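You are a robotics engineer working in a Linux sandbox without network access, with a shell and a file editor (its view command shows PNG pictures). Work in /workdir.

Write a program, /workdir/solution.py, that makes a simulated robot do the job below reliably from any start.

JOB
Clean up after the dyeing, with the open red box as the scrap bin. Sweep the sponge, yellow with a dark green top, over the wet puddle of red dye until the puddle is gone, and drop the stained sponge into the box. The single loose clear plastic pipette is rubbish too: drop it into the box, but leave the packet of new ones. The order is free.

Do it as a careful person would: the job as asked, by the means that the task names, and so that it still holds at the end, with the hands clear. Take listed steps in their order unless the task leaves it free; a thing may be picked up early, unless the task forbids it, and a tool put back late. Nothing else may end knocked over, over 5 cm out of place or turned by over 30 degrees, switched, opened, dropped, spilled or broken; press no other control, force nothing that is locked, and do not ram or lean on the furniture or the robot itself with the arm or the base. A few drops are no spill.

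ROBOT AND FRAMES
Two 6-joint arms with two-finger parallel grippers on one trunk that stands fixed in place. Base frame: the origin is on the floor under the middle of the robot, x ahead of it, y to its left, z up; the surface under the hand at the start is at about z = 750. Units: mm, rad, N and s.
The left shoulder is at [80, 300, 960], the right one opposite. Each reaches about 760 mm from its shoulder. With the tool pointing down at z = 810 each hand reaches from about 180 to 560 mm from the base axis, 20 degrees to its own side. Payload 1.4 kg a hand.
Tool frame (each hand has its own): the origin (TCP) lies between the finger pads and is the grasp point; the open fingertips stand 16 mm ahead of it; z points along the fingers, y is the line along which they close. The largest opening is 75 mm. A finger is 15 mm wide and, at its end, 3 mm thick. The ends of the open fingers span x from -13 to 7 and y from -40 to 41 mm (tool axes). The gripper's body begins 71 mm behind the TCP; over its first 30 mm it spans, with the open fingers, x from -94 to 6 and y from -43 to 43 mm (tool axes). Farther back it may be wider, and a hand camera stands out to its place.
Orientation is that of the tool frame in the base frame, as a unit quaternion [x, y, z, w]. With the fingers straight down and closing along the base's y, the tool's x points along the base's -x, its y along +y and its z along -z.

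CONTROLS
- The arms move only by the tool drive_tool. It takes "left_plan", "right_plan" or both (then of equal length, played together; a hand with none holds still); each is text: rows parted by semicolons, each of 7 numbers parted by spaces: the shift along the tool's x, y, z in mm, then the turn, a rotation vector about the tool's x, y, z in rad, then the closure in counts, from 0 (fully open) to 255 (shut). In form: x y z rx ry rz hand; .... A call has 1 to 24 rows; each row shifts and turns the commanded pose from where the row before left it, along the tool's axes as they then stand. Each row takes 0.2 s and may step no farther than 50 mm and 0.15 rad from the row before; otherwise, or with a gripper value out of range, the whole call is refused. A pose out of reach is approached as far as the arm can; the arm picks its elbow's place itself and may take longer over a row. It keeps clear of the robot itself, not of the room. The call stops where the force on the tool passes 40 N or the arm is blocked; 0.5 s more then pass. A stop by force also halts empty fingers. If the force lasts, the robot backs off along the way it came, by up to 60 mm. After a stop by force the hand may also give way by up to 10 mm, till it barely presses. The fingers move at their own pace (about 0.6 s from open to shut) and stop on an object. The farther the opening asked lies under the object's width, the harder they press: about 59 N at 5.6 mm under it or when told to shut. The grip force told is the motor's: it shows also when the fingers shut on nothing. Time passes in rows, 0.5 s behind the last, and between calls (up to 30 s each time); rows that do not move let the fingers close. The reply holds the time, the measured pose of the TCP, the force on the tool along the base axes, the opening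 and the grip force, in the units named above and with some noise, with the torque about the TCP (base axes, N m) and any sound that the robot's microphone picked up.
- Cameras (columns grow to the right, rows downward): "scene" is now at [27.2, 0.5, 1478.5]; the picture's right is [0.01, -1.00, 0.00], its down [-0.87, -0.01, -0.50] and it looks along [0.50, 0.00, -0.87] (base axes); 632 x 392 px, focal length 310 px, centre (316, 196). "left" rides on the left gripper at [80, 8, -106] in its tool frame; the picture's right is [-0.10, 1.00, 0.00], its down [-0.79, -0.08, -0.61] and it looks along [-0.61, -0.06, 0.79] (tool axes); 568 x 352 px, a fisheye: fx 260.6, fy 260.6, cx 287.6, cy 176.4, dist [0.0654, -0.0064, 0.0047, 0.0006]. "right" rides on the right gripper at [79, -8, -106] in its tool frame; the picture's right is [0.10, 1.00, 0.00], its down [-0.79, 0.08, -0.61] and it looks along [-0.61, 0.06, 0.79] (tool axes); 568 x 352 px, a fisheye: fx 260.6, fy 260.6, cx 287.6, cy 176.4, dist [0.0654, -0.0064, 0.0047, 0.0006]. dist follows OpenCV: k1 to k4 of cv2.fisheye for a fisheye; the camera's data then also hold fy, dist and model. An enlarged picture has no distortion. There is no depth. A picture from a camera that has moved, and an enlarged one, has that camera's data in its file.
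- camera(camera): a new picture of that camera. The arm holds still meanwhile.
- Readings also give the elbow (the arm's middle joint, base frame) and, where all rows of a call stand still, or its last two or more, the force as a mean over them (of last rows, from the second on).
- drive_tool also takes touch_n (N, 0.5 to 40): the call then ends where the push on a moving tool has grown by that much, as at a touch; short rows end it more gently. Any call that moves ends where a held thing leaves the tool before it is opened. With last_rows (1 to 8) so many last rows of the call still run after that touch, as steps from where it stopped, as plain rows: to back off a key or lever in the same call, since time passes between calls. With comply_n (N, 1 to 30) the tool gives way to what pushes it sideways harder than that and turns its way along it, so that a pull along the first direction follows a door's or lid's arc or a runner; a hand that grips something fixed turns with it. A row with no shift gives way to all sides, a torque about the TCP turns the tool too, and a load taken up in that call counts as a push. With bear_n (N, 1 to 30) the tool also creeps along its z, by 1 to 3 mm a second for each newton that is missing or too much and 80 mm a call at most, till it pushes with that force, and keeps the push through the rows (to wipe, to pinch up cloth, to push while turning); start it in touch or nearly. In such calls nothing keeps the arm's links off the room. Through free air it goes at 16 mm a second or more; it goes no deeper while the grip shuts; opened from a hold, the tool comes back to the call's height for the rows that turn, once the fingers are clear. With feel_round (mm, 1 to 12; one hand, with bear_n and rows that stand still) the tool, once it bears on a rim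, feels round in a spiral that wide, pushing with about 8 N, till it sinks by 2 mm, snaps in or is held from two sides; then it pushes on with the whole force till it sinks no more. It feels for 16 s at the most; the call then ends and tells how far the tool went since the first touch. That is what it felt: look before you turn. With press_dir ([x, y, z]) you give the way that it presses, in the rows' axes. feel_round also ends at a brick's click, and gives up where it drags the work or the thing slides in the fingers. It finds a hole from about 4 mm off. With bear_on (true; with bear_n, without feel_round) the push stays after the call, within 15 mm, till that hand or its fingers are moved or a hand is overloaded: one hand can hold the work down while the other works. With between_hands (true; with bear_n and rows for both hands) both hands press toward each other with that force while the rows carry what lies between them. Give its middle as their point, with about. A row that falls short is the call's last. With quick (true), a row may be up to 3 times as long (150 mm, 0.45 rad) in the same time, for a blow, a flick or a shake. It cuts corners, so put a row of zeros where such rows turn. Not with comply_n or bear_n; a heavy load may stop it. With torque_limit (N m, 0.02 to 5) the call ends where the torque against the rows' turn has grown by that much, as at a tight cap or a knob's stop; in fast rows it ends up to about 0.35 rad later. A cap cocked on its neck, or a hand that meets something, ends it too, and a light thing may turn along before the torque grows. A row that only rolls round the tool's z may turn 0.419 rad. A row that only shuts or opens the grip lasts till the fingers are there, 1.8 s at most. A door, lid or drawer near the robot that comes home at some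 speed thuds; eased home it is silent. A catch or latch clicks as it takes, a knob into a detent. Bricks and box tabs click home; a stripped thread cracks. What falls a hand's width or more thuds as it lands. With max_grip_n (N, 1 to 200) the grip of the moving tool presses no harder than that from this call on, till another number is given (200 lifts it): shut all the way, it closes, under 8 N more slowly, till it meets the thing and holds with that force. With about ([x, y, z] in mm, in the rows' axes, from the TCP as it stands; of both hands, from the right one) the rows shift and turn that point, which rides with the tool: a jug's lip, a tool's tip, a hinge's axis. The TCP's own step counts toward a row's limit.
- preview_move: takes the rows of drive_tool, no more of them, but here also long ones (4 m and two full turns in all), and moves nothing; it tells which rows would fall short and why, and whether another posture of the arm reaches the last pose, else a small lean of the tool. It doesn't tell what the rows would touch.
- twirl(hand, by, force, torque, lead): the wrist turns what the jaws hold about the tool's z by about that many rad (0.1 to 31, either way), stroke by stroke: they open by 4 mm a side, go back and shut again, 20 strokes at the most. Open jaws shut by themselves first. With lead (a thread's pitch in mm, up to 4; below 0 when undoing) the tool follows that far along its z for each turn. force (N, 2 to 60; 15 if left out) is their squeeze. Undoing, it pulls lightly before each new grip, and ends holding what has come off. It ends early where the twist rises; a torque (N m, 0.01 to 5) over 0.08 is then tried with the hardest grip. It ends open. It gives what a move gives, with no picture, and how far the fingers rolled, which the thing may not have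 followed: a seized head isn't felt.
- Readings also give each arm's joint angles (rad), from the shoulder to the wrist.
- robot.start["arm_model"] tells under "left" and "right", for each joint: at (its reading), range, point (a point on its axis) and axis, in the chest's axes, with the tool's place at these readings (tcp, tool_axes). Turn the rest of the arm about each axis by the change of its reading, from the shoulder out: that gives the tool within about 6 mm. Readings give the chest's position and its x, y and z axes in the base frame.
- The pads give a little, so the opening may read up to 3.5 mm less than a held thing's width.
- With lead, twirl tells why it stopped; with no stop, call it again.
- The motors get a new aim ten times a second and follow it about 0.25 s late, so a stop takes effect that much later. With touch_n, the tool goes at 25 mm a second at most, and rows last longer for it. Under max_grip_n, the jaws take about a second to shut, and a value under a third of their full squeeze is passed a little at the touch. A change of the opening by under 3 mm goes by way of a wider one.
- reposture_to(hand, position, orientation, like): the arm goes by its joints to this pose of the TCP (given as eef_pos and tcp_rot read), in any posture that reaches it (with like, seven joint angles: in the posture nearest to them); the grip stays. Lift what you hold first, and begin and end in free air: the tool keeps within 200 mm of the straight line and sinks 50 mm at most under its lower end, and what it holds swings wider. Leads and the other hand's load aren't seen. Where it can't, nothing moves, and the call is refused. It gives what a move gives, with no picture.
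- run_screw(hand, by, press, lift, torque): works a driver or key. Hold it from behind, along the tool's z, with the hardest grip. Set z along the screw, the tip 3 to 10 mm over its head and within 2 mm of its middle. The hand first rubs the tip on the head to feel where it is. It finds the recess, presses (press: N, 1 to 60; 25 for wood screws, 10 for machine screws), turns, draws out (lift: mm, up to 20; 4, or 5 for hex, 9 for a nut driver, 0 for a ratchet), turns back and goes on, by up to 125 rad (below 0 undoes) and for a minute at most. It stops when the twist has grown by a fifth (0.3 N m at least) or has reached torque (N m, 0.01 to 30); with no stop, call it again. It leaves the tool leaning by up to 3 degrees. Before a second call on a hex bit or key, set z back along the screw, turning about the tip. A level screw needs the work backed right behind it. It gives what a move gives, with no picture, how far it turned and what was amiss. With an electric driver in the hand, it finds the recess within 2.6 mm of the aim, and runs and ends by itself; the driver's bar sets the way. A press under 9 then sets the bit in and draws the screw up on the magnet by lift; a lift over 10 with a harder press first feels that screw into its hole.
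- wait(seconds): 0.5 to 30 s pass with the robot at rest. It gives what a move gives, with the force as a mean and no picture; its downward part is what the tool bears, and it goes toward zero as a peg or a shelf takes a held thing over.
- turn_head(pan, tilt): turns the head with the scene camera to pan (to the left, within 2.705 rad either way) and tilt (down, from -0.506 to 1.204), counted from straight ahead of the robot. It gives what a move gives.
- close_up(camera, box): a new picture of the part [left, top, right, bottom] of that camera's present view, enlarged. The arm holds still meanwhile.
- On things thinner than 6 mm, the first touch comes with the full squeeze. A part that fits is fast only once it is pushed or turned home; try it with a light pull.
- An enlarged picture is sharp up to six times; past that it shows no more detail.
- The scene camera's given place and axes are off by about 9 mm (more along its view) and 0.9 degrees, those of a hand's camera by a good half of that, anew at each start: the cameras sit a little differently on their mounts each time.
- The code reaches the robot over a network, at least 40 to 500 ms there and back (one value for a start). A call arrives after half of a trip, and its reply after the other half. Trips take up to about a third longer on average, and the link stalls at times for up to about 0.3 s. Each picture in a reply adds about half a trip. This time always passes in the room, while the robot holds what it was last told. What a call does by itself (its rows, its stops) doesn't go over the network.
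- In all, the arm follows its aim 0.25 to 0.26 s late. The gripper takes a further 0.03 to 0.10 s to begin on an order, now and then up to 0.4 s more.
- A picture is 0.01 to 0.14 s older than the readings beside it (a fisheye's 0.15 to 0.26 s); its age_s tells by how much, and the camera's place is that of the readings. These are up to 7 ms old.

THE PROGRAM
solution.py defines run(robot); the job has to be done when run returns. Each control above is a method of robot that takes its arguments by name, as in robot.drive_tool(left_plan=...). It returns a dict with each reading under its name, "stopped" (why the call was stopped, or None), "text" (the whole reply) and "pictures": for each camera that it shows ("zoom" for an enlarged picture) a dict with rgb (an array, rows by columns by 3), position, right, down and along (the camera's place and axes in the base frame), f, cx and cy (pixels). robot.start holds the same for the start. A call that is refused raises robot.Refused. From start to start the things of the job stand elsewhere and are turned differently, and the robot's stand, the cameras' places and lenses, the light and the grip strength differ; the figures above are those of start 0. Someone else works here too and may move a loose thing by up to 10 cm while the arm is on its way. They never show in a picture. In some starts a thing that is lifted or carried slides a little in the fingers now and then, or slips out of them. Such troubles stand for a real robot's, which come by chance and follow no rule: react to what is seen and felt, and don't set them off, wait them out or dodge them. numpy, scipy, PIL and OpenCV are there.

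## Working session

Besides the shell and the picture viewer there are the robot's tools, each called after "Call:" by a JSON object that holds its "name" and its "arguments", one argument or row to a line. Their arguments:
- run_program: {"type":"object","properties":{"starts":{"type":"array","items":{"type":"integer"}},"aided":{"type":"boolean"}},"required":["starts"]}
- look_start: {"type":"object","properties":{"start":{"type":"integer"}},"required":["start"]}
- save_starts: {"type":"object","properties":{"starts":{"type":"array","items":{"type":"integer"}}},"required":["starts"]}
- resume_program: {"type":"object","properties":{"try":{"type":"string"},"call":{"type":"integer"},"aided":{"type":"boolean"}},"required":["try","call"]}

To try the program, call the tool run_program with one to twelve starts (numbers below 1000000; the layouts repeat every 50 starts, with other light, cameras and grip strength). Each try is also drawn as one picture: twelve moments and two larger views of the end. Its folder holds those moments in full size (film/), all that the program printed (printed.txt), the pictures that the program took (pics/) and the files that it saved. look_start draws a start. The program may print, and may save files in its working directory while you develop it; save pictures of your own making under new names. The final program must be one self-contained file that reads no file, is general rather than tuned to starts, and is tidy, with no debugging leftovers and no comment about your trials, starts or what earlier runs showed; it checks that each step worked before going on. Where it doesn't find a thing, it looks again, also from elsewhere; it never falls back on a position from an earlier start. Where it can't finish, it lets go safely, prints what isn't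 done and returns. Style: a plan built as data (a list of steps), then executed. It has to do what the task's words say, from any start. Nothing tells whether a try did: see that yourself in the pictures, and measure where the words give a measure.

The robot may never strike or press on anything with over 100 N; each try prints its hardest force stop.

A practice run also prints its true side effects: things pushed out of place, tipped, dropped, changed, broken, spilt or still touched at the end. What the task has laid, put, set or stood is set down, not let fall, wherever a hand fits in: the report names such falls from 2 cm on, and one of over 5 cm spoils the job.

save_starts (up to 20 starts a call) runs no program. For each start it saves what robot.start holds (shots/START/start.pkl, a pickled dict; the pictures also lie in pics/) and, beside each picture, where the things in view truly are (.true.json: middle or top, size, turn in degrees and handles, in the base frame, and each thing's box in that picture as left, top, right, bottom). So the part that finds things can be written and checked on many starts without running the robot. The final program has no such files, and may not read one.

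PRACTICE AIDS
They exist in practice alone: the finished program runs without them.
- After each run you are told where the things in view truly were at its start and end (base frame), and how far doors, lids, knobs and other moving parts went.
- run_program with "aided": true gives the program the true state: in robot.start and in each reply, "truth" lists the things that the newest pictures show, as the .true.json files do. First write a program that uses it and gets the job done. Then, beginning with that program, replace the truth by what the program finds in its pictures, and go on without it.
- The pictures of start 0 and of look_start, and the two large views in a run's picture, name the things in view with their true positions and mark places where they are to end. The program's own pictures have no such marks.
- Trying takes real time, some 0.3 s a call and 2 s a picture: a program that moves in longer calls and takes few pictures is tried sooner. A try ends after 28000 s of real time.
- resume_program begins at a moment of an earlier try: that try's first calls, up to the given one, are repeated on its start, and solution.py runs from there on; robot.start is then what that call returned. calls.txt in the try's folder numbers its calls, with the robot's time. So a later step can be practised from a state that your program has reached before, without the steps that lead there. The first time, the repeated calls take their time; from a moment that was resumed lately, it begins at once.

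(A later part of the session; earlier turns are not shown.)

```bash
cd /workdir && cat dev/p4_job.py
```

```text
# ---------------------------------------------------------------- choosing poses

PIPETTE_OPENING = 27.0                       # the fingers' opening around the pipette
GRIP = 18.0
STROKE, LANE = 45.0, 15.0                    # half a wiping stroke, and how far the strokes lie apart
LANES = [0.0, 0.0, LANE, LANE, 0.0, -LANE, -LANE]
# The stages of going down to the sponge: the fingertips' height over it, and how far they may be off to the side.
STAGES = [(30.0, 15.0), (10.0, 2.5), (-7.0, 3.5)]
# Where along the pipette it may be pinched, and what each place costs: only the bulb gives a hold to carry it by.
PINCHES = {BULB: 0.0, 25.0: 28.0, 45.0: 28.0, 57.0: 34.0, 68.0: 56.0}

# A pose of the tool; for a grasp also its forward lean, what it costs, and where along the pipette it is.
Choice = namedtuple('Choice', 'position rotation pitch cost along', defaults=(0.0, 0.0, 0.0))
# What a hand holds: its kind, its outline in tool axes, and the pose at which it was picked up.
Load = namedtuple('Load', 'kind points grasp')
# A kind of load: the fingers' gaps in a firm hold, their opening to let it go, the margin that it
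# needs inside the box, and what makes a good fall.
Kind = namedtuple('Kind', 'name gaps opening margin fall_cost')


def lacking(value, wanted):
    return np.maximum(wanted - value, 0)


def cheapest(choices):
    return min(filter(None, choices), key=lambda choice: choice.cost, default=None)


def plan_grasp(hand, spot, yaw, opening, obstacles, best_pitch, keep):
    """The best pose with the fingertips at spot and the hand facing along yaw or against it, or None.

    keep is an earlier choice whose rotation is to be kept if it can be.
    """
    yaw, pitch, roll = grid([yaw, yaw + np.pi], np.radians(range(0, 39, 3)), np.radians(span(27, 3))).T
    rotations = tool_rotation(yaw, pitch, roll)
    positions = spot - rotations @ TIP
    slack = np.minimum(*(hand.arm.slack(positions + UP * lift, rotations) for lift in (0, 60)))
    clearance, reached = np.zeros(len(yaw)), slack > 4
    points = placed(hand_shape(opening), positions[reached], rotations[reached])
    clearance[reached] = np.minimum(obstacles.clearance(points), obstacles.clearance(points + 22 * UP))
    cost = (35 * abs(pitch - best_pitch) + 45 * abs(roll) + 300 * roll ** 2
            + 10 * abs(wrapped(yaw - hand.arm.bearing(spot)))
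            + 0.6 * lacking(slack, 25) + 0.7 * lacking(clearance, 28) + 4 * lacking(clearance, 14))
    if keep:
        cost += 40 * Rotation.from_matrix(keep.rotation.T @ rotations).magnitude()
    best = np.argmin(np.where(clearance > 7, cost, np.inf))
    return Choice(positions[best], rotations[best], pitch[best], cost[best]) if clearance[best] > 7 else None


def sponge_grasp(hand, sponge, depth, obstacles, keep=None):
    spot = sponge.place + UP * (sponge.size[2] / 2 - depth)
    return plan_grasp(hand, spot, sponge.yaw, WIDE_OPEN, obstacles, 0.35, keep)


def pinch_spot(pipette, along):
    return np.r_[pipette.place[:2], TABLE + 1] + along * heading(pipette.yaw)


def pipette_line(pipette):
    return pipette.place + np.outer(np.linspace(-PIPETTE_HALF, PIPETTE_HALF, 17), heading(pipette.yaw))


def pipette_grasp(hand, pipette, along, obstacles, best_pitch, keep=None):
    grasp = plan_grasp(hand, pinch_spot(pipette, along), pipette.yaw, PIPETTE_OPENING, obstacles, best_pitch, keep)
    return grasp and grasp._replace(along=along, cost=grasp.cost + PINCHES[along])


def plan_swing(pipette, grasp, obstacles):
    """The turn about its pinch that a pipette needs, if any, before it can be taken by the bulb and lifted."""
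    bodies = [np.vstack([pipette_line(pipette) + UP * height for height in range(10, 100, 6)]),
              placed(hand_shape(10), grasp.position, grasp.rotation)]
    if grasp.along != BULB:
        facing = tool_rotation(pipette.yaw, 0.2)
        bodies.append(placed(hand_shape(PIPETTE_OPENING + 12), pinch_spot(pipette, BULB) - facing @ TIP, facing))
    pivot, turns = pinch_spot(pipette, grasp.along), span(0.7, 0.1)
    cramped = sum(lacking(obstacles.clearance(placed(body - pivot, pivot, turned(turns))), 16) for body in bodies)
    return turns[np.argmin(cramped + 12 * abs(turns))]


def pipette_fall_cost(points):
    """For pipettes in the box's axes: best is one that goes in bulb first and has a diagonal to topple along."""
    line = points[:, -1] - points[:, 0]
    toward = line[:, :2] / np.linalg.norm(line[:, :2], axis=1, keepdims=True)
    run = ((BOX_HALF - np.sign(toward) * points[:, 0, :2]) / np.maximum(abs(toward), 1e-6)).min(1)
    return 0.5 * (lacking(run, 140) + lacking(line[:, 2], 100) + lacking(140, line[:, 2]))


def sponge_fall_cost(points):
    """For sponges in the box's axes: best is one that lies level."""
    return 0.2 * np.ptp(points[..., 2], axis=1)


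PIPETTE = Kind('pipette', (7, 15), 40.0, 28.0, pipette_fall_cost)
SPONGE = Kind('sponge', (10, 68), 72.0, 17.0, sponge_fall_cost)


def pipette_load(pipette, grasp):
    return Load(PIPETTE, (pipette_line(pipette)[::4] - grasp.position) @ grasp.rotation, grasp)


def sponge_load(sponge, grasp):
    middle = np.r_[sponge.place[:2], TABLE + sponge.size[2] / 2]
    corners = grid(*[[-half, half] for half in sponge.size / 2]) @ turned(sponge.yaw).T + middle
    return Load(SPONGE, (corners - grasp.position) @ grasp.rotation, grasp)


def plan_drop(hand, load, box, least_margin):
    """The best pose from which to let the load fall into the box, or None.

    The load's lower end is at the rim or under it, and at least least_margin inside the walls.
    Higher parts may be nearer to the walls, since they follow it in.
    """
    angles = np.radians(grid(-np.arange(0, 81, 5), span(36, 9), span(63, 9)))
    rotations = turned(hand.arm.bearing(box.place)) @ Rotation.from_euler('YXZ', angles).as_matrix() @ FINGERS_DOWN
    outline = load.points @ np.swapaxes(turned(-box.yaw) @ rotations, 1, 2)
    bottom = outline[..., 2:].min(1, keepdims=True)
    leeway = 0.2 * (outline[..., 2:] - bottom)
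    low, high = (outline[..., :2] + leeway).min(1), (outline[..., :2] - leeway).max(1)
    shifts = grid(span(30, 6), span(30, 6), [12, 0, -12, -26, -40])
    margins = (BOX_HALF - 2 - (high - low)[:, None] / 2 - abs(shifts[:, :2])).min(-1)
    turn, shift = np.nonzero(margins >= least_margin)
    origins, rotations = shifts[shift] - np.c_[(low + high) / 2, bottom[:, 0]][turn], rotations[turn]
    positions = origins @ turned(box.yaw).T + np.r_[box.place[:2], RIM]
    slack = np.minimum(*(hand.arm.slack(positions + UP * lift, rotations) for lift in (0, 25 - shifts[shift, 2:])))
    cost = (load.kind.fall_cost(outline[turn] + origins[:, None]) + 2 * lacking(margins[turn, shift], load.kind.margin)
            + lacking(slack, 22) + 0.25 * shifts[shift, 2] + 15 * abs(rotations[:, 2, 1]) + 10 * rotations[:, 2, 2])
    order = np.flatnonzero(slack > 5)
    order = order[np.argsort(cost[order])]
    shape = hand_shape(load.kind.opening)
    for first in range(0, len(order), 500):
        batch = order[first:first + 500]
        points = placed(shape, positions[batch], rotations[batch])
        beside = (abs((points - box.place) @ turned(box.yaw))[..., :2] > BOX_HALF).any(-1)
        clear = batch[(box_clearance(box, points) > 16) & ~(beside & (points[..., 2] < RIM - 15)).any(1)]
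        if len(clear):
            return Choice(positions[clear[0]], rotations[clear[0]])
    return None


def plan_wipe(hand, spot, obstacles):
    """The pose with the sponge flat over this spot from which strokes to both sides are free."""
    turn, ahead, aside = grid(np.radians(span(100, 10)), span(32, 8), span(36, 12)).T
    yaws = hand.arm.bearing(spot) + turn
    rotations = tool_rotation(yaws, hand.load.grasp.pitch)
    outline = hand.load.points @ np.swapaxes(rotations, 1, 2)
    middles = spot - np.c_[outline.mean(1)[:, :2], outline.min(1)[:, 2]]
    middles += ahead[:, None] * heading(yaws) + aside[:, None] * rotations[..., 1]
    slack, clearance = [], []
    for along, across in grid([-LANE, LANE + 5], [-STROKE, 0, STROKE]):
        ends = middles + along * heading(yaws) + across * rotations[..., 1]
        slack.append(hand.arm.slack(ends, rotations))
        clearance.append(obstacles.clearance(placed(hand.shape(), ends, rotations)))
    slack, clearance = np.min(slack, 0), np.min(clearance, 0)
    cost = 10 * abs(turn) + abs(ahead) + 0.7 * abs(aside) + 0.6 * lacking(slack, 30) + 2 * lacking(clearance, 30)
    cost[(slack < -10) | (clearance < 12)] = np.inf
    best = np.argmin(cost)
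    if np.isinf(cost[best]):
        raise Trouble('the dye is out of reach')
    return Choice(middles[best], rotations[best], cost=cost[best])


def plan_set_down(giver, taker, picture, obstacles):
    """Where giver can lay the pipette on bare wood so that taker can pick it up by the bulb, or None."""
    area, step = (270, 760, -330, 130), 2.0
    view, _ = top_view(picture, area, TABLE, step)
    bare = cv2.morphologyEx((colours(view)['wood'] > 0.5).astype(np.uint8), cv2.MORPH_CLOSE, np.ones((2, 2)))
    room = cv2.distanceTransform(np.pad(bare, 1), cv2.DIST_L2, 3)[1:-1, 1:-1] * step
    x, y, yaw, tilt = grid(range(300, 620, 12), range(-240, 100, 12), np.radians(span(110, 10)), [0, 0.1, 0.2]).T
    bulbs = np.c_[x, y, np.full(len(x), TABLE + 1)]
    along = np.linspace(-PIPETTE_HALF, PIPETTE_HALF, 12) - BULB
    cells = (bulbs[:, None] + along[:, None] * heading(yaw)[:, None] - [area[0], area[2], 0])[..., 1::-1] / step + 0.5
    free = (np.vstack([sample(room, part) for part in np.array_split(cells, 4)]) - 14 * (along < 30)).min(1)
    backward = giver.load.points[-1, 0] > giver.load.points[0, 0]
    rotations = tool_rotation(yaw + np.pi * backward, giver.load.grasp.pitch + (-tilt if backward else tilt))
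    positions = bulbs - rotations @ TIP
    theirs = tool_rotation(yaw, np.clip((taker.arm.distance(bulbs) - 430) / 260, 0.1, 0.5))
    slack = np.minimum(giver.arm.slack(positions + 40 * UP, rotations),
                       taker.arm.slack(bulbs - theirs @ TIP + 60 * UP, theirs))
    cost = (2 * lacking(free, 35) + lacking(slack, 25) + 8 * abs(yaw) + 100 * tilt
            + 0.15 * np.maximum(taker.arm.distance(bulbs) - 470, 0))
    hopeful = np.flatnonzero((free > 12) & (slack > 8))
    hopeful = hopeful[np.argsort(cost[hopeful])[:600]]
    for facing in (rotations[hopeful], theirs[hopeful]):
        clearance = obstacles.clearance(placed(hand_shape(PIPETTE.opening), bulbs[hopeful] - facing @ TIP, facing))
        cost[hopeful] += np.where(clearance > 15, lacking(clearance, 35), np.inf)
    return cheapest(Choice(positions[i], rotations[i], cost=cost[i]) for i in hopeful if np.isfinite(cost[i]))


# ---------------------------------------------------------------- the job

class Job:
    """The hands, the head camera, what is known of the table, and the steps that clean it."""

    HEAD_POSES = [(0.0, 0.95), (-0.3, 0.85), (0.3, 1.05)]
    BIN_AREA = (270.0, 900.0, -380.0, 130.0)
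    PIPETTE_AREAS = [(300.0, 760.0, 0.0, 460.0), (270.0, 730.0, -340.0, 160.0), (500.0, 900.0, -380.0, 220.0)]

    def __init__(self, robot):
        self.robot = robot
        self.left, self.right = self.hands = Hand(robot, 'left'), Hand(robot, 'right')
        self.head, self.frame, self.gains = None, None, np.ones(3)
        self.offset = np.zeros(3)            # from where the head camera sees things to where the hands find them
        self.box = self.pot = self.puddle = None
        self.sponge_depth = 25.0             # how far the fingertips go down its sides
        self.sponge_used = False

    # looking

    def turn_head(self, head):
        """Turn the head, and balance its camera's colours on the table as it is seen from there."""
        if head != self.head:
            self.robot.turn_head(pan=head[0], tilt=head[1])
            self.head, self.frame = head, take_picture(self.robot, 'scene', self.gains)
            table, _ = top_view(self.view(self.BIN_AREA), self.BIN_AREA, TABLE, 3.0)
            self.gains = self.gains * wood_gains(table, STEEP_WOOD)

    def view(self, area, height=0.0):
        """An enlarged head picture of this part of the table."""
        corners = grid(area[:2], area[2:], [TABLE, TABLE + height])
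        picture = take_close_up(self.robot, 'scene', self.gains, self.frame, corners)
        return dict(picture, position=picture['position'] + self.offset)

    def clear_view(self):
        for hand in self.hands:
            hand.park()

    def search(self, name, find):
        """Look for something with the hands out of the way, if need be from several head poses."""
        self.clear_view()
        for head in self.HEAD_POSES:
            self.turn_head(head)
            found = find()
            if found:
                return found
        raise Trouble('the %s is not to be seen' % name)

    def trim(self, seen, found):
        """Shift all that the head camera sees, so that a thing seen agrees with where a hand has found it.

        The pot also turns along with the thing, since the fingers have to pass close by it.
        """
        shift, turn = (found.place - seen.place) * [1, 1, 0], np.clip(wrapped(found.yaw - seen.yaw, np.pi), -0.15, 0.15)
        if self.pot:
            place = seen.place + turned(turn) @ (self.pot.place - seen.place)
            self.pot = self.pot._replace(place=place, yaw=self.pot.yaw + turn)
        self.offset = self.offset + shift
        self.box, self.pot, self.puddle = (thing and thing._replace(place=thing.place + shift)
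                                           for thing in (self.box, self.pot, self.puddle))

    def close_in(self, name, from_head, from_hand):
        """Find a thing with the head camera and then with a hand's, and trim the head camera by the difference.

        A large difference may be a moved thing, so it counts only if the head sees the thing in the same place again.
        """
        before = None
        for _ in range(3):
            self.locate_box()
            seen = self.search(name, from_head)
            hand, grasp, found = from_hand(seen)
            if apart(found, seen) < 24 or before and apart(seen, before) < 5:
                self.trim(seen, found)
                return hand, grasp, found
            before = seen
        raise Trouble('the %s does not stay put' % name)

    def obstacles(self):
        return Obstacles(self.box, self.pot)

    def locate_box(self):
        self.box = self.search('box', lambda: find_box(self.view(self.BIN_AREA, BOX_HEIGHT)))

    def box_has_moved(self, if_hidden):
        """Look at the box again past the arms."""
        seen = find_box(self.view(around(self.box.place, 190), BOX_HEIGHT))
        if not seen:
            return if_hidden
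        return apart(seen, self.box) > 10 or abs(wrapped(seen.yaw - self.box.yaw, np.pi / 2)) > 0.15

    def loose_sponge(self):
        for area in (self.BIN_AREA, WORK_AREA):
            picture = self.view(area)
            sponge = find_sponge(picture, WORK_AREA)
            if sponge and not behind_box(picture, self.box, sponge.place[None, None]).all():
< truncated lines 286-297 >
...         near, least = around(rough.place, 105), 0.53 if self.pot and apart(rough, self.pot) < 70 else 0.68
                pipette = find_pipette(self.view(near), near, least, bodies, rough.yaw + span(0.2, 0.04))
                if pipette:
                    return pipette
        return None

    def sponge_under(self, hand, expected):
        picture = hand.look()
        sponge = find_sponge(picture, around(expected.place, 130))
        if not sponge:
            raise Trouble('the sponge is not where it was')
        return gauge_sponge(picture, sponge, hand.finger_outlines())

    def pipette_under(self, hand, expected, along):
        bodies, yaws = [box_corners(self.box), *hand.finger_outlines()], expected.yaw + span(0.2, 0.04)
        return find_pipette(hand.look(), around(expected.place, 135), 0.48, bodies, yaws, along)

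    # handling

    def holder(self, kind):
        """The hand that has a firm hold of this kind of thing, if any. A load that is slipping is put back."""
        for hand in self.hands:
            if not hand.holds():
                self.put_back(hand)
        return next((hand for hand in self.hands if hand.load and hand.load.kind is kind), None)

    def put_back(self, hand):
        """Set down what is between the fingers, if anything, where it was picked up."""
        if hand.load:
            hand.pause()
            if hand.gap > 1.5:
                self.set_down(hand, hand.load.grasp)
            hand.load = None

    def hover(self, hand, grasp, name, find):
        """Look for a thing with the hand's camera from above its grasp, if need be from several heights."""
        if not grasp:
            raise Trouble('the %s is out of reach' % name)
        for attempt, back in enumerate((70, 110, 90)):
            position = grasp.position + 25 * UP - back * grasp.rotation[:, 2]
            if not attempt:
                hand.travel(position, grasp.rotation)
                hand.fingers(WIDE_OPEN)
            hand.move(position, grasp.rotation, tolerance=5)
            found = find()
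            if found:
                return hand, grasp, found
        raise Trouble('the %s is not where it was' % name)

    def grip(self, hand, load):
        opening = hand.opening
        hand.fingers(0.0, max_grip_n=GRIP)
        if not load.kind.gaps[0] < hand.gap < load.kind.gaps[1]:
            gap = hand.gap
            hand.fingers(opening)
            raise Trouble('the fingers shut to %.0f mm, not on the %s' % (gap, load.kind.name))
        hand.load = load

    def lift(self, hand):
        hand.rise()
        hand.confirm_hold('as it is lifted')
        return hand

    def hover_over_sponge(self, sponge):
        hand = self.right
        return self.hover(hand, sponge_grasp(hand, sponge, self.sponge_depth, self.obstacles()), 'sponge',
                          lambda: find_sponge(hand.look(), around(sponge.place, 130)))

    def straddle_sponge(self):
        """Lower the open fingers on both sides of the sponge, looking at each stage whether they are over it."""
        hand, grasp, sponge = self.close_in('sponge', self.loose_sponge, self.hover_over_sponge)
        stage = 0
        for _ in range(12):
            aim, before = sponge, grasp
            grasp = sponge_grasp(hand, aim, self.sponge_depth, self.obstacles(), before)
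            if not grasp:
                raise Trouble('the sponge is out of reach')
            if np.linalg.norm(grasp.position - before.position) > 35:
                hand.travel(grasp.position, grasp.rotation)
            height, tolerance = STAGES[stage]
            hand.sink_to(grasp.position + (self.sponge_depth + height) * UP, grasp.rotation)
            sponge = self.sponge_under(hand, aim)
            miss = abs((sponge.place - hand.tip()) @ turned(aim.yaw))
            if apart(sponge, aim) > 20 or abs(wrapped(sponge.yaw - aim.yaw, np.pi)) > 0.17:
                stage = 0
            elif miss[0] < 12 and miss[1] < tolerance:
                stage += 1
            if stage == len(STAGES):
                hand.sink_to(grasp.position, grasp.rotation)
                return hand, grasp, aim
        raise Trouble('the hand does not come to rest over the sponge')

    def pick_sponge(self):
        """Grip the sponge across its width; if it has to be taken again, the grip goes deeper."""
        hand, grasp, sponge = self.straddle_sponge()
        self.sponge_depth = 28.0
        self.grip(hand, sponge_load(sponge, grasp))
        return self.lift(hand)

    def pipette_taker(self, pipette):
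        """The hand and grasp for the pipette; best is one from which it gets to the box without changing hands."""
        obstacles, options = self.obstacles(), []
        for hand in self.hands:
            grasp = cheapest(pipette_grasp(hand, pipette, along, obstacles, 0.1) for along in PINCHES)
            if grasp and grasp.along == BULB and not plan_drop(hand, pipette_load(pipette, grasp), self.box, 22):
                grasp = pipette_grasp(hand, pipette, BULB, obstacles, 0.45)
                grasp = grasp._replace(cost=grasp.cost + 40)
            options.append((hand, grasp))
        return min(options, key=lambda option: option[1].cost if option[1] else np.inf)

    def hover_over_pipette(self, pipette):
        hand, grasp = self.pipette_taker(pipette)
        return self.hover(hand, grasp, 'pipette', lambda: self.pipette_under(hand, pipette, grasp.along))

    def straddle_pipette(self):
        """Set the fingertips down on both sides of the pipette, once a close look shows them to be over it."""
        hand, grasp, pipette = self.close_in('pipette', self.loose_pipette, self.hover_over_pipette)
        hand.fingers(PIPETTE_OPENING)
        for _ in range(5):
            aim, grasp = pipette, pipette_grasp(hand, pipette, grasp.along, self.obstacles(), grasp.pitch, grasp)
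            if not grasp:
                raise Trouble('the pipette is out of reach')
            hand.move(grasp.position + 22 * UP, grasp.rotation, tolerance=2.5, stride=15)
            pipette = self.pipette_under(hand, aim, grasp.along)
            if not pipette or (abs((pipette.place - aim.place) @ turned(aim.yaw))[:2] > [22, 14]).any():
                raise Trouble('the pipette is not where it was')
            self.trim(aim, pipette)
            miss = abs((pinch_spot(pipette, grasp.along) - hand.tip()) @ turned(aim.yaw))
            if miss[0] < 6 and miss[1] < 3.2 and abs(wrapped(pipette.yaw - aim.yaw)) < 0.1:
                hand.move(hand.position - 14 * UP, grasp.rotation, tolerance=15, stride=6)
                hand.touch_down(2)
                return hand, grasp._replace(position=grasp.position + pipette.place - aim.place), pipette
        raise Trouble('the hand does not come to rest over the pipette')

    def pick_pipette(self):
        """Lift the pipette by its bulb. If the pot is in the way, first swing it out by the part that is free."""
        for _ in range(4):
            hand, grasp, pipette = self.straddle_pipette()
            if grasp.along == BULB:
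                self.grip(hand, pipette_load(pipette, grasp))
            else:
                for opening in (14.0, 8.0):  # fingers that lean sideways rise from the table as they close
                    hand.fingers(opening)
                    hand.touch_down(2)
                hand.fingers(0.0, max_grip_n=GRIP)
            hand.swing(plan_swing(pipette, grasp, self.obstacles()))
            if hand.load:
                return self.lift(hand)
            hand.let_go(18.0)
        raise Trouble('the pipette does not come clear of the pot')

    def set_down(self, hand, place):
        hand.travel(place.position, place.rotation)
        hand.move(place.position + 25 * UP, place.rotation, tolerance=4)
        hand.move(place.position + 8 * UP, place.rotation, tolerance=15, stride=6)
        hand.touch_down(2)
        hand.let_go(hand.load.kind.opening)

    def hand_over(self, hand):
        """Lay the pipette where the other hand can take it. False if there is no room for that."""
        self.locate_box()
        other = self.right if hand is self.left else self.left
        place = plan_set_down(hand, other, self.view(self.BIN_AREA), self.obstacles())
        if place:
            self.set_down(hand, place)
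        return place is not None

    def lower_into_box(self, hand, drop, settled):
        """Bring the load to this pose. False if the box is seen to have moved, unless its place is settled."""
        hand.travel(drop.position, drop.rotation)
        hand.move(*hand.raised(drop.position, drop.rotation), tolerance=8)
        hand.confirm_hold('on the way to the box')
        if not settled and self.box_has_moved(if_hidden=True):
            return False
        try:
            hand.move(drop.position, drop.rotation, tolerance=5, stride=10)
        except Trouble:
            if hand.holds():                 # a load that slips out here falls into the box anyway
                raise
        return settled or not (hand.holds() and self.box_has_moved(if_hidden=False))

    def drop_in_box(self, hand, margins):
        """Lower the load into the box and let go. False if this hand cannot get it there."""
        settled = False
        for _ in range(5):
            drop = next(filter(None, (plan_drop(hand, hand.load, self.box, margin) for margin in margins)), None)
            if not drop:
                return False
            if self.lower_into_box(hand, drop, settled):
                hand.let_go(hand.load.kind.opening)
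                return True
            before = self.box
            self.locate_box()
            settled = apart(self.box, before) < 4
        raise Trouble('the box does not stay put')

    def rub(self, hand, spot):
        """Sweep the sponge to and fro over this spot, bearing lightly on the table.

        Drag and pressure bend the soft arm, so each stroke's aim allows for what the earlier ones were off.
        """
        flat = plan_wipe(hand, spot, self.obstacles())
        hand.travel(flat.position, flat.rotation)
        hand.move(flat.position + 15 * UP, flat.rotation, tolerance=4)
        hand.confirm_hold('on the way to the puddle')
        hand.touch_down(3)
        self.sponge_used = True
        axes = np.array([np.cross(flat.rotation[:, 1], UP), flat.rotation[:, 1]])    # ahead and across
        aim = axes @ (hand.position - flat.position)
        allowance = {side: np.array([-12.0, 22.0 * side]) for side in (1, -1)}
        try:
            for lane, side in grid(LANES, [1, -1]):
                before, aim = aim, allowance[side] + [lane, side * STROKE]
                hand.slide((aim - before) @ axes, flat.rotation, force=3)
                off = aim - axes @ (hand.position - flat.position)
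                allowance[side] = np.clip((allowance[side] + off) / 2, -32, 32)
                hand.confirm_hold('while wiping')
        finally:
            hand.slide(25 * UP - aim @ axes, flat.rotation)
            hand.slide(45 * UP, flat.rotation)

    # steps

    def get_ready(self):
        """Move the hands out of the view, and find out how their cameras sit."""
        self.turn_head(self.HEAD_POSES[0])
        for hand in self.hands:
            pictures = [balanced(self.robot.start['pictures'][hand.side], hand.gains)]
            hand.park()
            for turn in (0.4, -0.8, 0.0):
                if hand.mount is None:
                    pictures.append(hand.look())
                    hand.mount = camera_mount(pictures, hand.position, hand.rotation, hand.gap)
                if hand.mount is None:
                    hand.move(hand.position, turned(turn) @ hand.rotation)
        self.locate_box()

    def bin_pipette(self):
        """Bring the pipette to the box, by way of the table if the hand that has it cannot reach."""
        for _ in range(2):
            hand = self.holder(PIPETTE) or self.pick_pipette()
            if self.drop_in_box(hand, (22,) if hand is self.left else (22, 14, 8)):
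                break
            if not self.hand_over(hand) and self.drop_in_box(hand, (14, 8)):
                break
        else:
            raise Trouble('neither hand gets the pipette to the box')
        self.locate_box()
        if self.loose_pipette():
            raise Trouble('the pipette lies outside the box')

    def wipe_puddle(self):
        """Wipe until the wood looks clean and a further round changes nothing."""
        if not self.puddle:
            self.puddle = self.search('puddle', lambda: find_puddle(self.view(self.BIN_AREA), self.box))
        hand = self.holder(SPONGE) or self.pick_sponge()
        puddle = self.puddle
        area, aim, before = around(puddle.place, 100), puddle.place, None
        for _ in range(5):
            if self.box_has_moved(if_hidden=True):
                self.locate_box()
            self.rub(hand, aim)
            stain = self.search('wiped spot', lambda: find_stain(self.view(area), puddle, self.box))
            if stain.drop is None and stain.strength < 0.06 and before and (before.map - stain.map).max() < 0.012:
                return
            aim, before = puddle.place if stain.drop is None else stain.drop, stain
        self.set_down(hand, plan_wipe(hand, puddle.place, self.obstacles()))
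        raise Trouble('some dye is left on the table, so the sponge needs a new grip')

    def bin_sponge(self):
        if not self.drop_in_box(self.holder(SPONGE) or self.pick_sponge(), (12, 6, 0)):
            raise Trouble('the box is out of reach')
        self.clear_view()
        if self.loose_sponge():
            raise Trouble('the sponge lies outside the box')

    def stand_clear(self):
        """Put back whatever is still held, and move the hands away."""
        for hand in self.hands:
            self.put_back(hand)
        self.clear_view()


# A step is tried so many times, provided that the job has what it needs by then.
Step = namedtuple('Step', 'goal action tries needs')

PLAN = [
    Step('find the box', Job.get_ready, tries=2, needs=[]),
    Step('drop the pipette into the box', Job.bin_pipette, tries=8, needs=['box']),
    Step('move the hands clear', Job.stand_clear, tries=2, needs=[]),
    Step('wipe up the puddle', Job.wipe_puddle, tries=6, needs=['box']),
    Step('drop the sponge into the box', Job.bin_sponge, tries=6, needs=['box', 'sponge_used']),
    Step('move the hands clear', Job.stand_clear, tries=2, needs=[]),
]


def carry_out(job, step):
    if not all(getattr(job, need) for need in step.needs):
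        return False
    for _ in range(step.tries):
        try:
            step.action(job)
            return True
        except (Trouble, job.robot.Refused) as trouble:
            print('%s: %s' % (step.goal, trouble))
    return False


def run(robot):
    job = Job(robot)
    for step in PLAN:
        print('%s: %s' % (step.goal, 'done' if carry_out(job, step) else 'NOT DONE'))
```

```bash
cd /workdir && sed -n 276,305p dev/p4_job.py; cat dev/p1_geo.py; cat dev/build.sh; cat dev/wrap.py; cat dev/t_sd.py; cat dev/t_spc.py
```

```text
        seen = find_box(self.view(around(self.box.place, 190), BOX_HEIGHT))
        if not seen:
            return if_hidden
        return apart(seen, self.box) > 10 or abs(wrapped(seen.yaw - self.box.yaw, np.pi / 2)) > 0.15

    def loose_sponge(self):
        for area in (self.BIN_AREA, WORK_AREA):
            picture = self.view(area)
            sponge = find_sponge(picture, WORK_AREA)
            if sponge and not behind_box(picture, self.box, sponge.place[None, None]).all():
                return sponge
        return None

    def loose_pipette(self):
        """The pipette, unless it is in the box. The pot is looked for along with it, since it may hide a part."""
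        for area in self.PIPETTE_AREAS:
            picture = self.view(area, 60)
            self.pot = find_pot(picture, area) or self.pot
            bodies = [box_corners(self.box), *(pot_outlines(self.pot) if self.pot else [])]
            rough = find_pipette(picture, area, 0.5, bodies)
            if rough:
                near, least = around(rough.place, 105), 0.53 if self.pot and apart(rough, self.pot) < 70 else 0.68
                pipette = find_pipette(self.view(near), near, least, bodies, rough.yaw + span(0.2, 0.04))
                if pipette:
                    return pipette
        return None

    def sponge_under(self, hand, expected):
        picture = hand.look()
        sponge = find_sponge(picture, around(expected.place, 130))
"""Clean up after the dyeing: bin the loose pipette, wipe up the dye, bin the sponge.

The head camera finds things, the hand cameras guide each grasp, and every step is
checked by sight or by the fingers before the next one begins. Units: mm, rad, N.
"""
from collections import namedtuple

import cv2
import numpy as np
from scipy.spatial import cKDTree
from scipy.spatial.transform import Rotation

TABLE = 750.0
UP = np.array([0.0, 0.0, 1.0])
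BOX_HALF, BOX_HEIGHT = 65.5, 97.0
RIM = TABLE + BOX_HEIGHT
SPONGE_SIZE, SPONGE_GREEN = np.array([90.0, 60.0, 32.0]), 8.0
PIPETTE_HALF, PIPETTE_RADIUS = 79.0, 6.3
BULB = -58.0                                 # the bulb's place along the pipette, from its middle
WORK_AREA = (250.0, 900.0, -480.0, 470.0)    # x and y limits of what the hands can work on


class Trouble(Exception):
    """A step did not work out; it may be tried again."""


# ---------------------------------------------------------------- geometry

def heading(yaw):
    yaw = np.asarray(yaw, float)
    return np.stack([np.cos(yaw), np.sin(yaw), 0 * yaw], -1)


def wrapped(angle, period=2 * np.pi):
    return (angle + period / 2) % period - period / 2


def turned(yaw):
    return Rotation.from_rotvec(np.multiply.outer(yaw, UP)).as_matrix()


def grid(*axes):
    """All combinations of the given values, one per row."""
    return np.stack(np.meshgrid(*axes, indexing='ij'), -1).reshape(-1, len(axes)).astype(float)


def span(half, step):
    count = int(round(half / step))
    return np.arange(-count, count + 1) * step


def project(picture, points):
    """Pixel places of base-frame points."""
    d = np.asarray(points, float) - picture['position']
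    x, y, z = d @ picture['right'], d @ picture['down'], d @ picture['along']
    if picture.get('model') == 'fisheye':
        r = np.hypot(x, y) + 1e-9
        t = np.arctan2(r, z)
        scale = t * np.polyval(np.r_[picture['dist'][::-1], 1.0], t * t) / r
    else:
        scale = 1 / np.maximum(z, 1e-3)
    return np.stack([picture['cx'] + picture['f'] * x * scale, picture['cy'] + picture['f'] * y * scale], -1)


def rays(picture, pixels):
    """Base-frame directions in which these pixels look."""
    xy = (np.asarray(pixels, float) - [picture['cx'], picture['cy']]) / picture['f']
    if picture.get('model') == 'fisheye':
        r = np.linalg.norm(xy, axis=-1, keepdims=True) + 1e-9
        t = r
        for _ in range(8):
            t = r / np.polyval(np.r_[picture['dist'][::-1], 1.0], t * t)
        xy = xy * np.tan(np.minimum(t, 1.5)) / r
    return xy[..., :1] * picture['right'] + xy[..., 1:] * picture['down'] + picture['along']


def on_level(picture, pixels, z):
    """Where these pixels meet the level plane at height z."""
    d = rays(picture, pixels)
    return picture['position'] + d * (z - picture['position'][2]) / np.minimum(d[..., 2:], -1e-3)


def sample(image, pixels, outside=0.0):
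    """Bilinear values of an image at a 2-D array of pixel places."""
    return cv2.remap(image, (pixels - 0.5).astype(np.float32), None, cv2.INTER_LINEAR,
                     borderMode=cv2.BORDER_CONSTANT, borderValue=(outside,) * 3)


def top_view(picture, area, z, step):
    """The picture laid onto a level plane (rows along x, columns along y), and each cell's place."""
    xs, ys = np.arange(area[0], area[1], step), np.arange(area[2], area[3], step)
    places = grid(xs, ys, [z]).reshape(len(xs), len(ys), 3)
    return sample(picture['rgb'], project(picture, places)), places


def around(point, half):
    return point[0] - half, point[0] + half, point[1] - half, point[1] + half


def within(point, area):
    return area[0] <= point[0] <= area[1] and area[2] <= point[1] <= area[3]


def ramp(value, low, high):
    return np.clip((value - low) / (high - low), 0, 1).astype(np.float32)
cd /workdir/dev
cat p1_geo.py p2_see.py p3_arm.py p4_job.py > main.py
if [ "$1" = final ]; then cp main.py ../solution.py; else cat main.py wrap.py > ../solution.py; fi


# ---- development wrapper ----
import pickle as _pk, sys as _sys, time as _time
_TRACE = []; _last = None
def _who():
    f, names = _sys._getframe(2), []
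    while f:
        if isinstance(f.f_locals.get('self'), Job) and not f.f_code.co_name.startswith('<'): names.append(f.f_code.co_name)
        f = f.f_back
    return '/'.join(names[::-1][1:] or names)
def _restart(robot):
    d = _pk.load(open('/workdir/shots/%s/start.pkl' % open('/workdir/dev/resume.txt').read().strip(), 'rb'))
    d.update({k: v for k, v in robot.drive_tool(left_plan='0 0 0 0 0 0 0', right_plan='0 0 0 0 0 0 0').items() if k != 'pictures'}); return d
class _Spy:
    def __init__(s, robot):
        s._r = robot; s.start = robot.start if 'arm_model' in robot.start and len(robot.start.get('pictures', {})) == 3 else _restart(robot); s.Refused = robot.Refused; s.log = []; s.t = 0
        s._add('start', {}, s.start, '')
    def _add(s, n, kw, r, tag):
        e = {k: v for k, v in r.items() if k != 'pictures'}
        e['pictures'] = {c: {k: (v if k != 'rgb' else cv2.imencode('.png', np.ascontiguousarray(v))[1]) for k, v in p.items()} for c, p in r.get('pictures', {}).items()}
        s.log.append((n, kw, e, tag)); s.t = r.get('time', s.t)
        if r.get('stopped'): _note('STOP ' + r['stopped'])
    def __getattr__(s, n):
        f = getattr(s._r, n)
        def g(**kw):
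            r = f(**kw); s._add(n, kw, r, _who()); return r
        return g
def _fmt(v):
    if isinstance(v, Thing): return '%s yaw %.0f s %.3f %s' % (v.place.round(1), np.degrees(v.yaw), v.score, np.round(v.size, 1) if v.size is not None else '')
    if isinstance(v, Stain):
        global _last
        d = (_last - v.map).max() if _last is not None and _last.shape == v.map.shape else -1; _last = v.map
        return '%s strength %.3f mean %.3f change %.3f' % (None if v.drop is None else v.drop.round(0), v.strength, v.map.mean(), d)
    if isinstance(v, Choice): return '%s ypr%s cost %.0f along %.0f' % (v.position.round(0), np.round(Rotation.from_matrix(v.rotation @ FINGERS_DOWN).as_euler('ZXY', degrees=True)[[0, 2, 1]] * [1, -1, 1]), v.cost, v.along)
    return str(np.round(v, 1)) if isinstance(v, np.ndarray) else str(v)
def _note(t): _TRACE.append('%d t%.0f %s' % (len(_spy.log) - 1, _spy.t, t))
_lg = Hand.let_go
def _let_go(h, o):
    if not h.load: _note('SWUNG at %s gap %.1f' % (h.position.round(0), h.gap)); return _lg(h, o)
    _note('LET GO %s at %s gap %.1f planned pts %s' % (h.load.kind.name, h.position.round(0), h.gap, placed(h.load.points, h.position, h.rotation).mean(0).round(0)))
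    if 'truth' in _spy.start:
        r = _spy.camera(camera=h.side); r2 = _spy.camera(camera='scene')
        T = {t['name']: t for t in r['truth'] + r2['truth']}
        _note('   truth ' + ' '.join('%s %s' % (n, T[n]['centre']) for n in (h.load.kind.name, 'gift box') if n in T))
    _lg(h, o)
Hand.let_go = _let_go
def _traced(name, f):
    def g(*a, **k):
        v = f(*a, **k); _note('%s %s' % (name, _fmt(v))); return v
    return g
for _n in [n for n in list(globals()) if n.startswith(('find_', 'plan_')) and n != 'plan_grasp' or n in ('camera_mount', 'sponge_grasp', 'gauge_sponge')]: globals()[_n] = _traced(_n, globals()[_n])
_pg = Job.grip
def _grip(s, hand, load):
    _note('GRIP %s %s at %s' % (hand.side, _fmt(load.grasp), hand.position.round(0))); _pg(s, hand, load); _note('   gap %.1f' % hand.gap)
Job.grip = _grip
_pt = Job.pipette_taker
def _taker(s, p):
    h, g = _pt(s, p); _note('TAKER %s %s' % (h.side, _fmt(g))); return h, g
Job.pipette_taker = _taker
_print = print
def print(*a): _print(*a); _note('PRINT ' + ' '.join(map(str, a)))
_run = run
def run(robot):
    global _spy
    _spy = _Spy(robot)
    import os
    if os.path.exists('/workdir/dev/short'): del PLAN[2:]
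    try: _run(_spy)
    finally:
        _pk.dump(_spy.log, open('log.pkl', 'wb')); open('trace.txt', 'w').write('\n'.join(_TRACE) + '\n')
import sys,inspect
from logs import *
from main import *
import main
L=load('../runs/038_start219'); tr=open('../runs/038_start219/trace.txt').read().splitlines()
class Rb: start=L[0][2]
l,r=Hand(Rb,'left'),Hand(Rb,'right')
tab,_=top_view(balanced(L[3][2]['pictures']['zoom'],np.ones(3)),Job.BIN_AREA,TABLE,3.0); g=wood_gains(tab,STEEP_WOOD)
bl=[x for x in tr if 'find_box' in x and int(x.split()[0])<=86][-1]; print(bl)
P=balanced(L[86][2]['pictures']['zoom'],g); b0=find_box(P); bp=np.array(bl.split('[')[1].split(']')[0].split(),float)
P['position']=P['position']+(bp-b0.place); box=b0._replace(place=bp); ob=Obstacles(box,Thing(np.array([588,58,750.]),-0.2,1))
pip=Thing(np.array([550.6,130.8,756.3]),np.radians(29),1)
src=inspect.getsource(plan_set_down).replace("    hopeful = hopeful[np.argsort","    print('free',(free>12).sum(),'slack',(slack>8).sum(),'both',len(hopeful)); main.dbg=(view,room,x,y,free,slack,tilt)\n    hopeful = hopeful[np.argsort").replace('[0, 0.1, 0.2]','TILTS')
exec(src)
for pitch,TILTS in ((0,[0,.1,.2]),(0,[0,.2,.4]),(0.2,[0,.1,.2]),(0.45,[0,.1,.2])):
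    R=tool_rotation(pip.yaw,pitch,-0.16); gr=Choice(pinch_spot(pip,BULB)-R@TIP,R,pitch,0,BULB); l.load=pipette_load(pip,gr)
    c=plan_set_down(l,r,P,ob); print(pitch,TILTS,c and (c.position.round(),round(c.cost)))
    if pitch==0 and TILTS[1]==.1:
        view,room,x,y,free,slack,tilt=main.dbg; im=view[...,::-1].clip(0,255).astype(np.uint8).copy()
        for m,col,d in ((free>12,(0,255,0),0),(slack>8,(255,0,0),2)):
            for a,b in set(zip(x[m],y[m])): cv2.circle(im,(int((b+330)/2)+d,int((a-270)/2)),0,col,-1)
        cv2.imwrite('../out/m.png',cv2.resize(im[::-1,::-1],None,fx=2.5,fy=2.5))
import pickle,json,glob
from main import *
for s in range(36):
    d=pickle.load(open('../shots/%d/start.pkl'%s,'rb'))
    class Rb: start=d
    T={t['name']:t for t in (lambda j:j if isinstance(j,list) else j.get('things',j))(json.load(open('../shots/%d/pics/000_scene.true.json'%s)))}
    sp,bx=T['sponge'],T['gift box']; box=Thing(np.array(bx['centre']),np.radians(bx['yaw']),1)
    f=find_sponge(balanced(d['pictures']['scene'],wood_gains(d['pictures']['scene']['rgb'])),WORK_AREA)
    if not f: print(s,'nf'); continue
    o=[]
    for side in ('right','left'):
        g=sponge_grasp(Hand(Rb,side),f._replace(place=np.array(sp['centre'])),25,Obstacles(box,None)); o.append(g and (round(g.cost),round(np.degrees(g.pitch)),round(np.degrees(g.rotation[2,1]))))
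    if not o[0] or o[0][0]>22: print(s,sp['centre'],round(np.degrees(f.yaw)),o)
```

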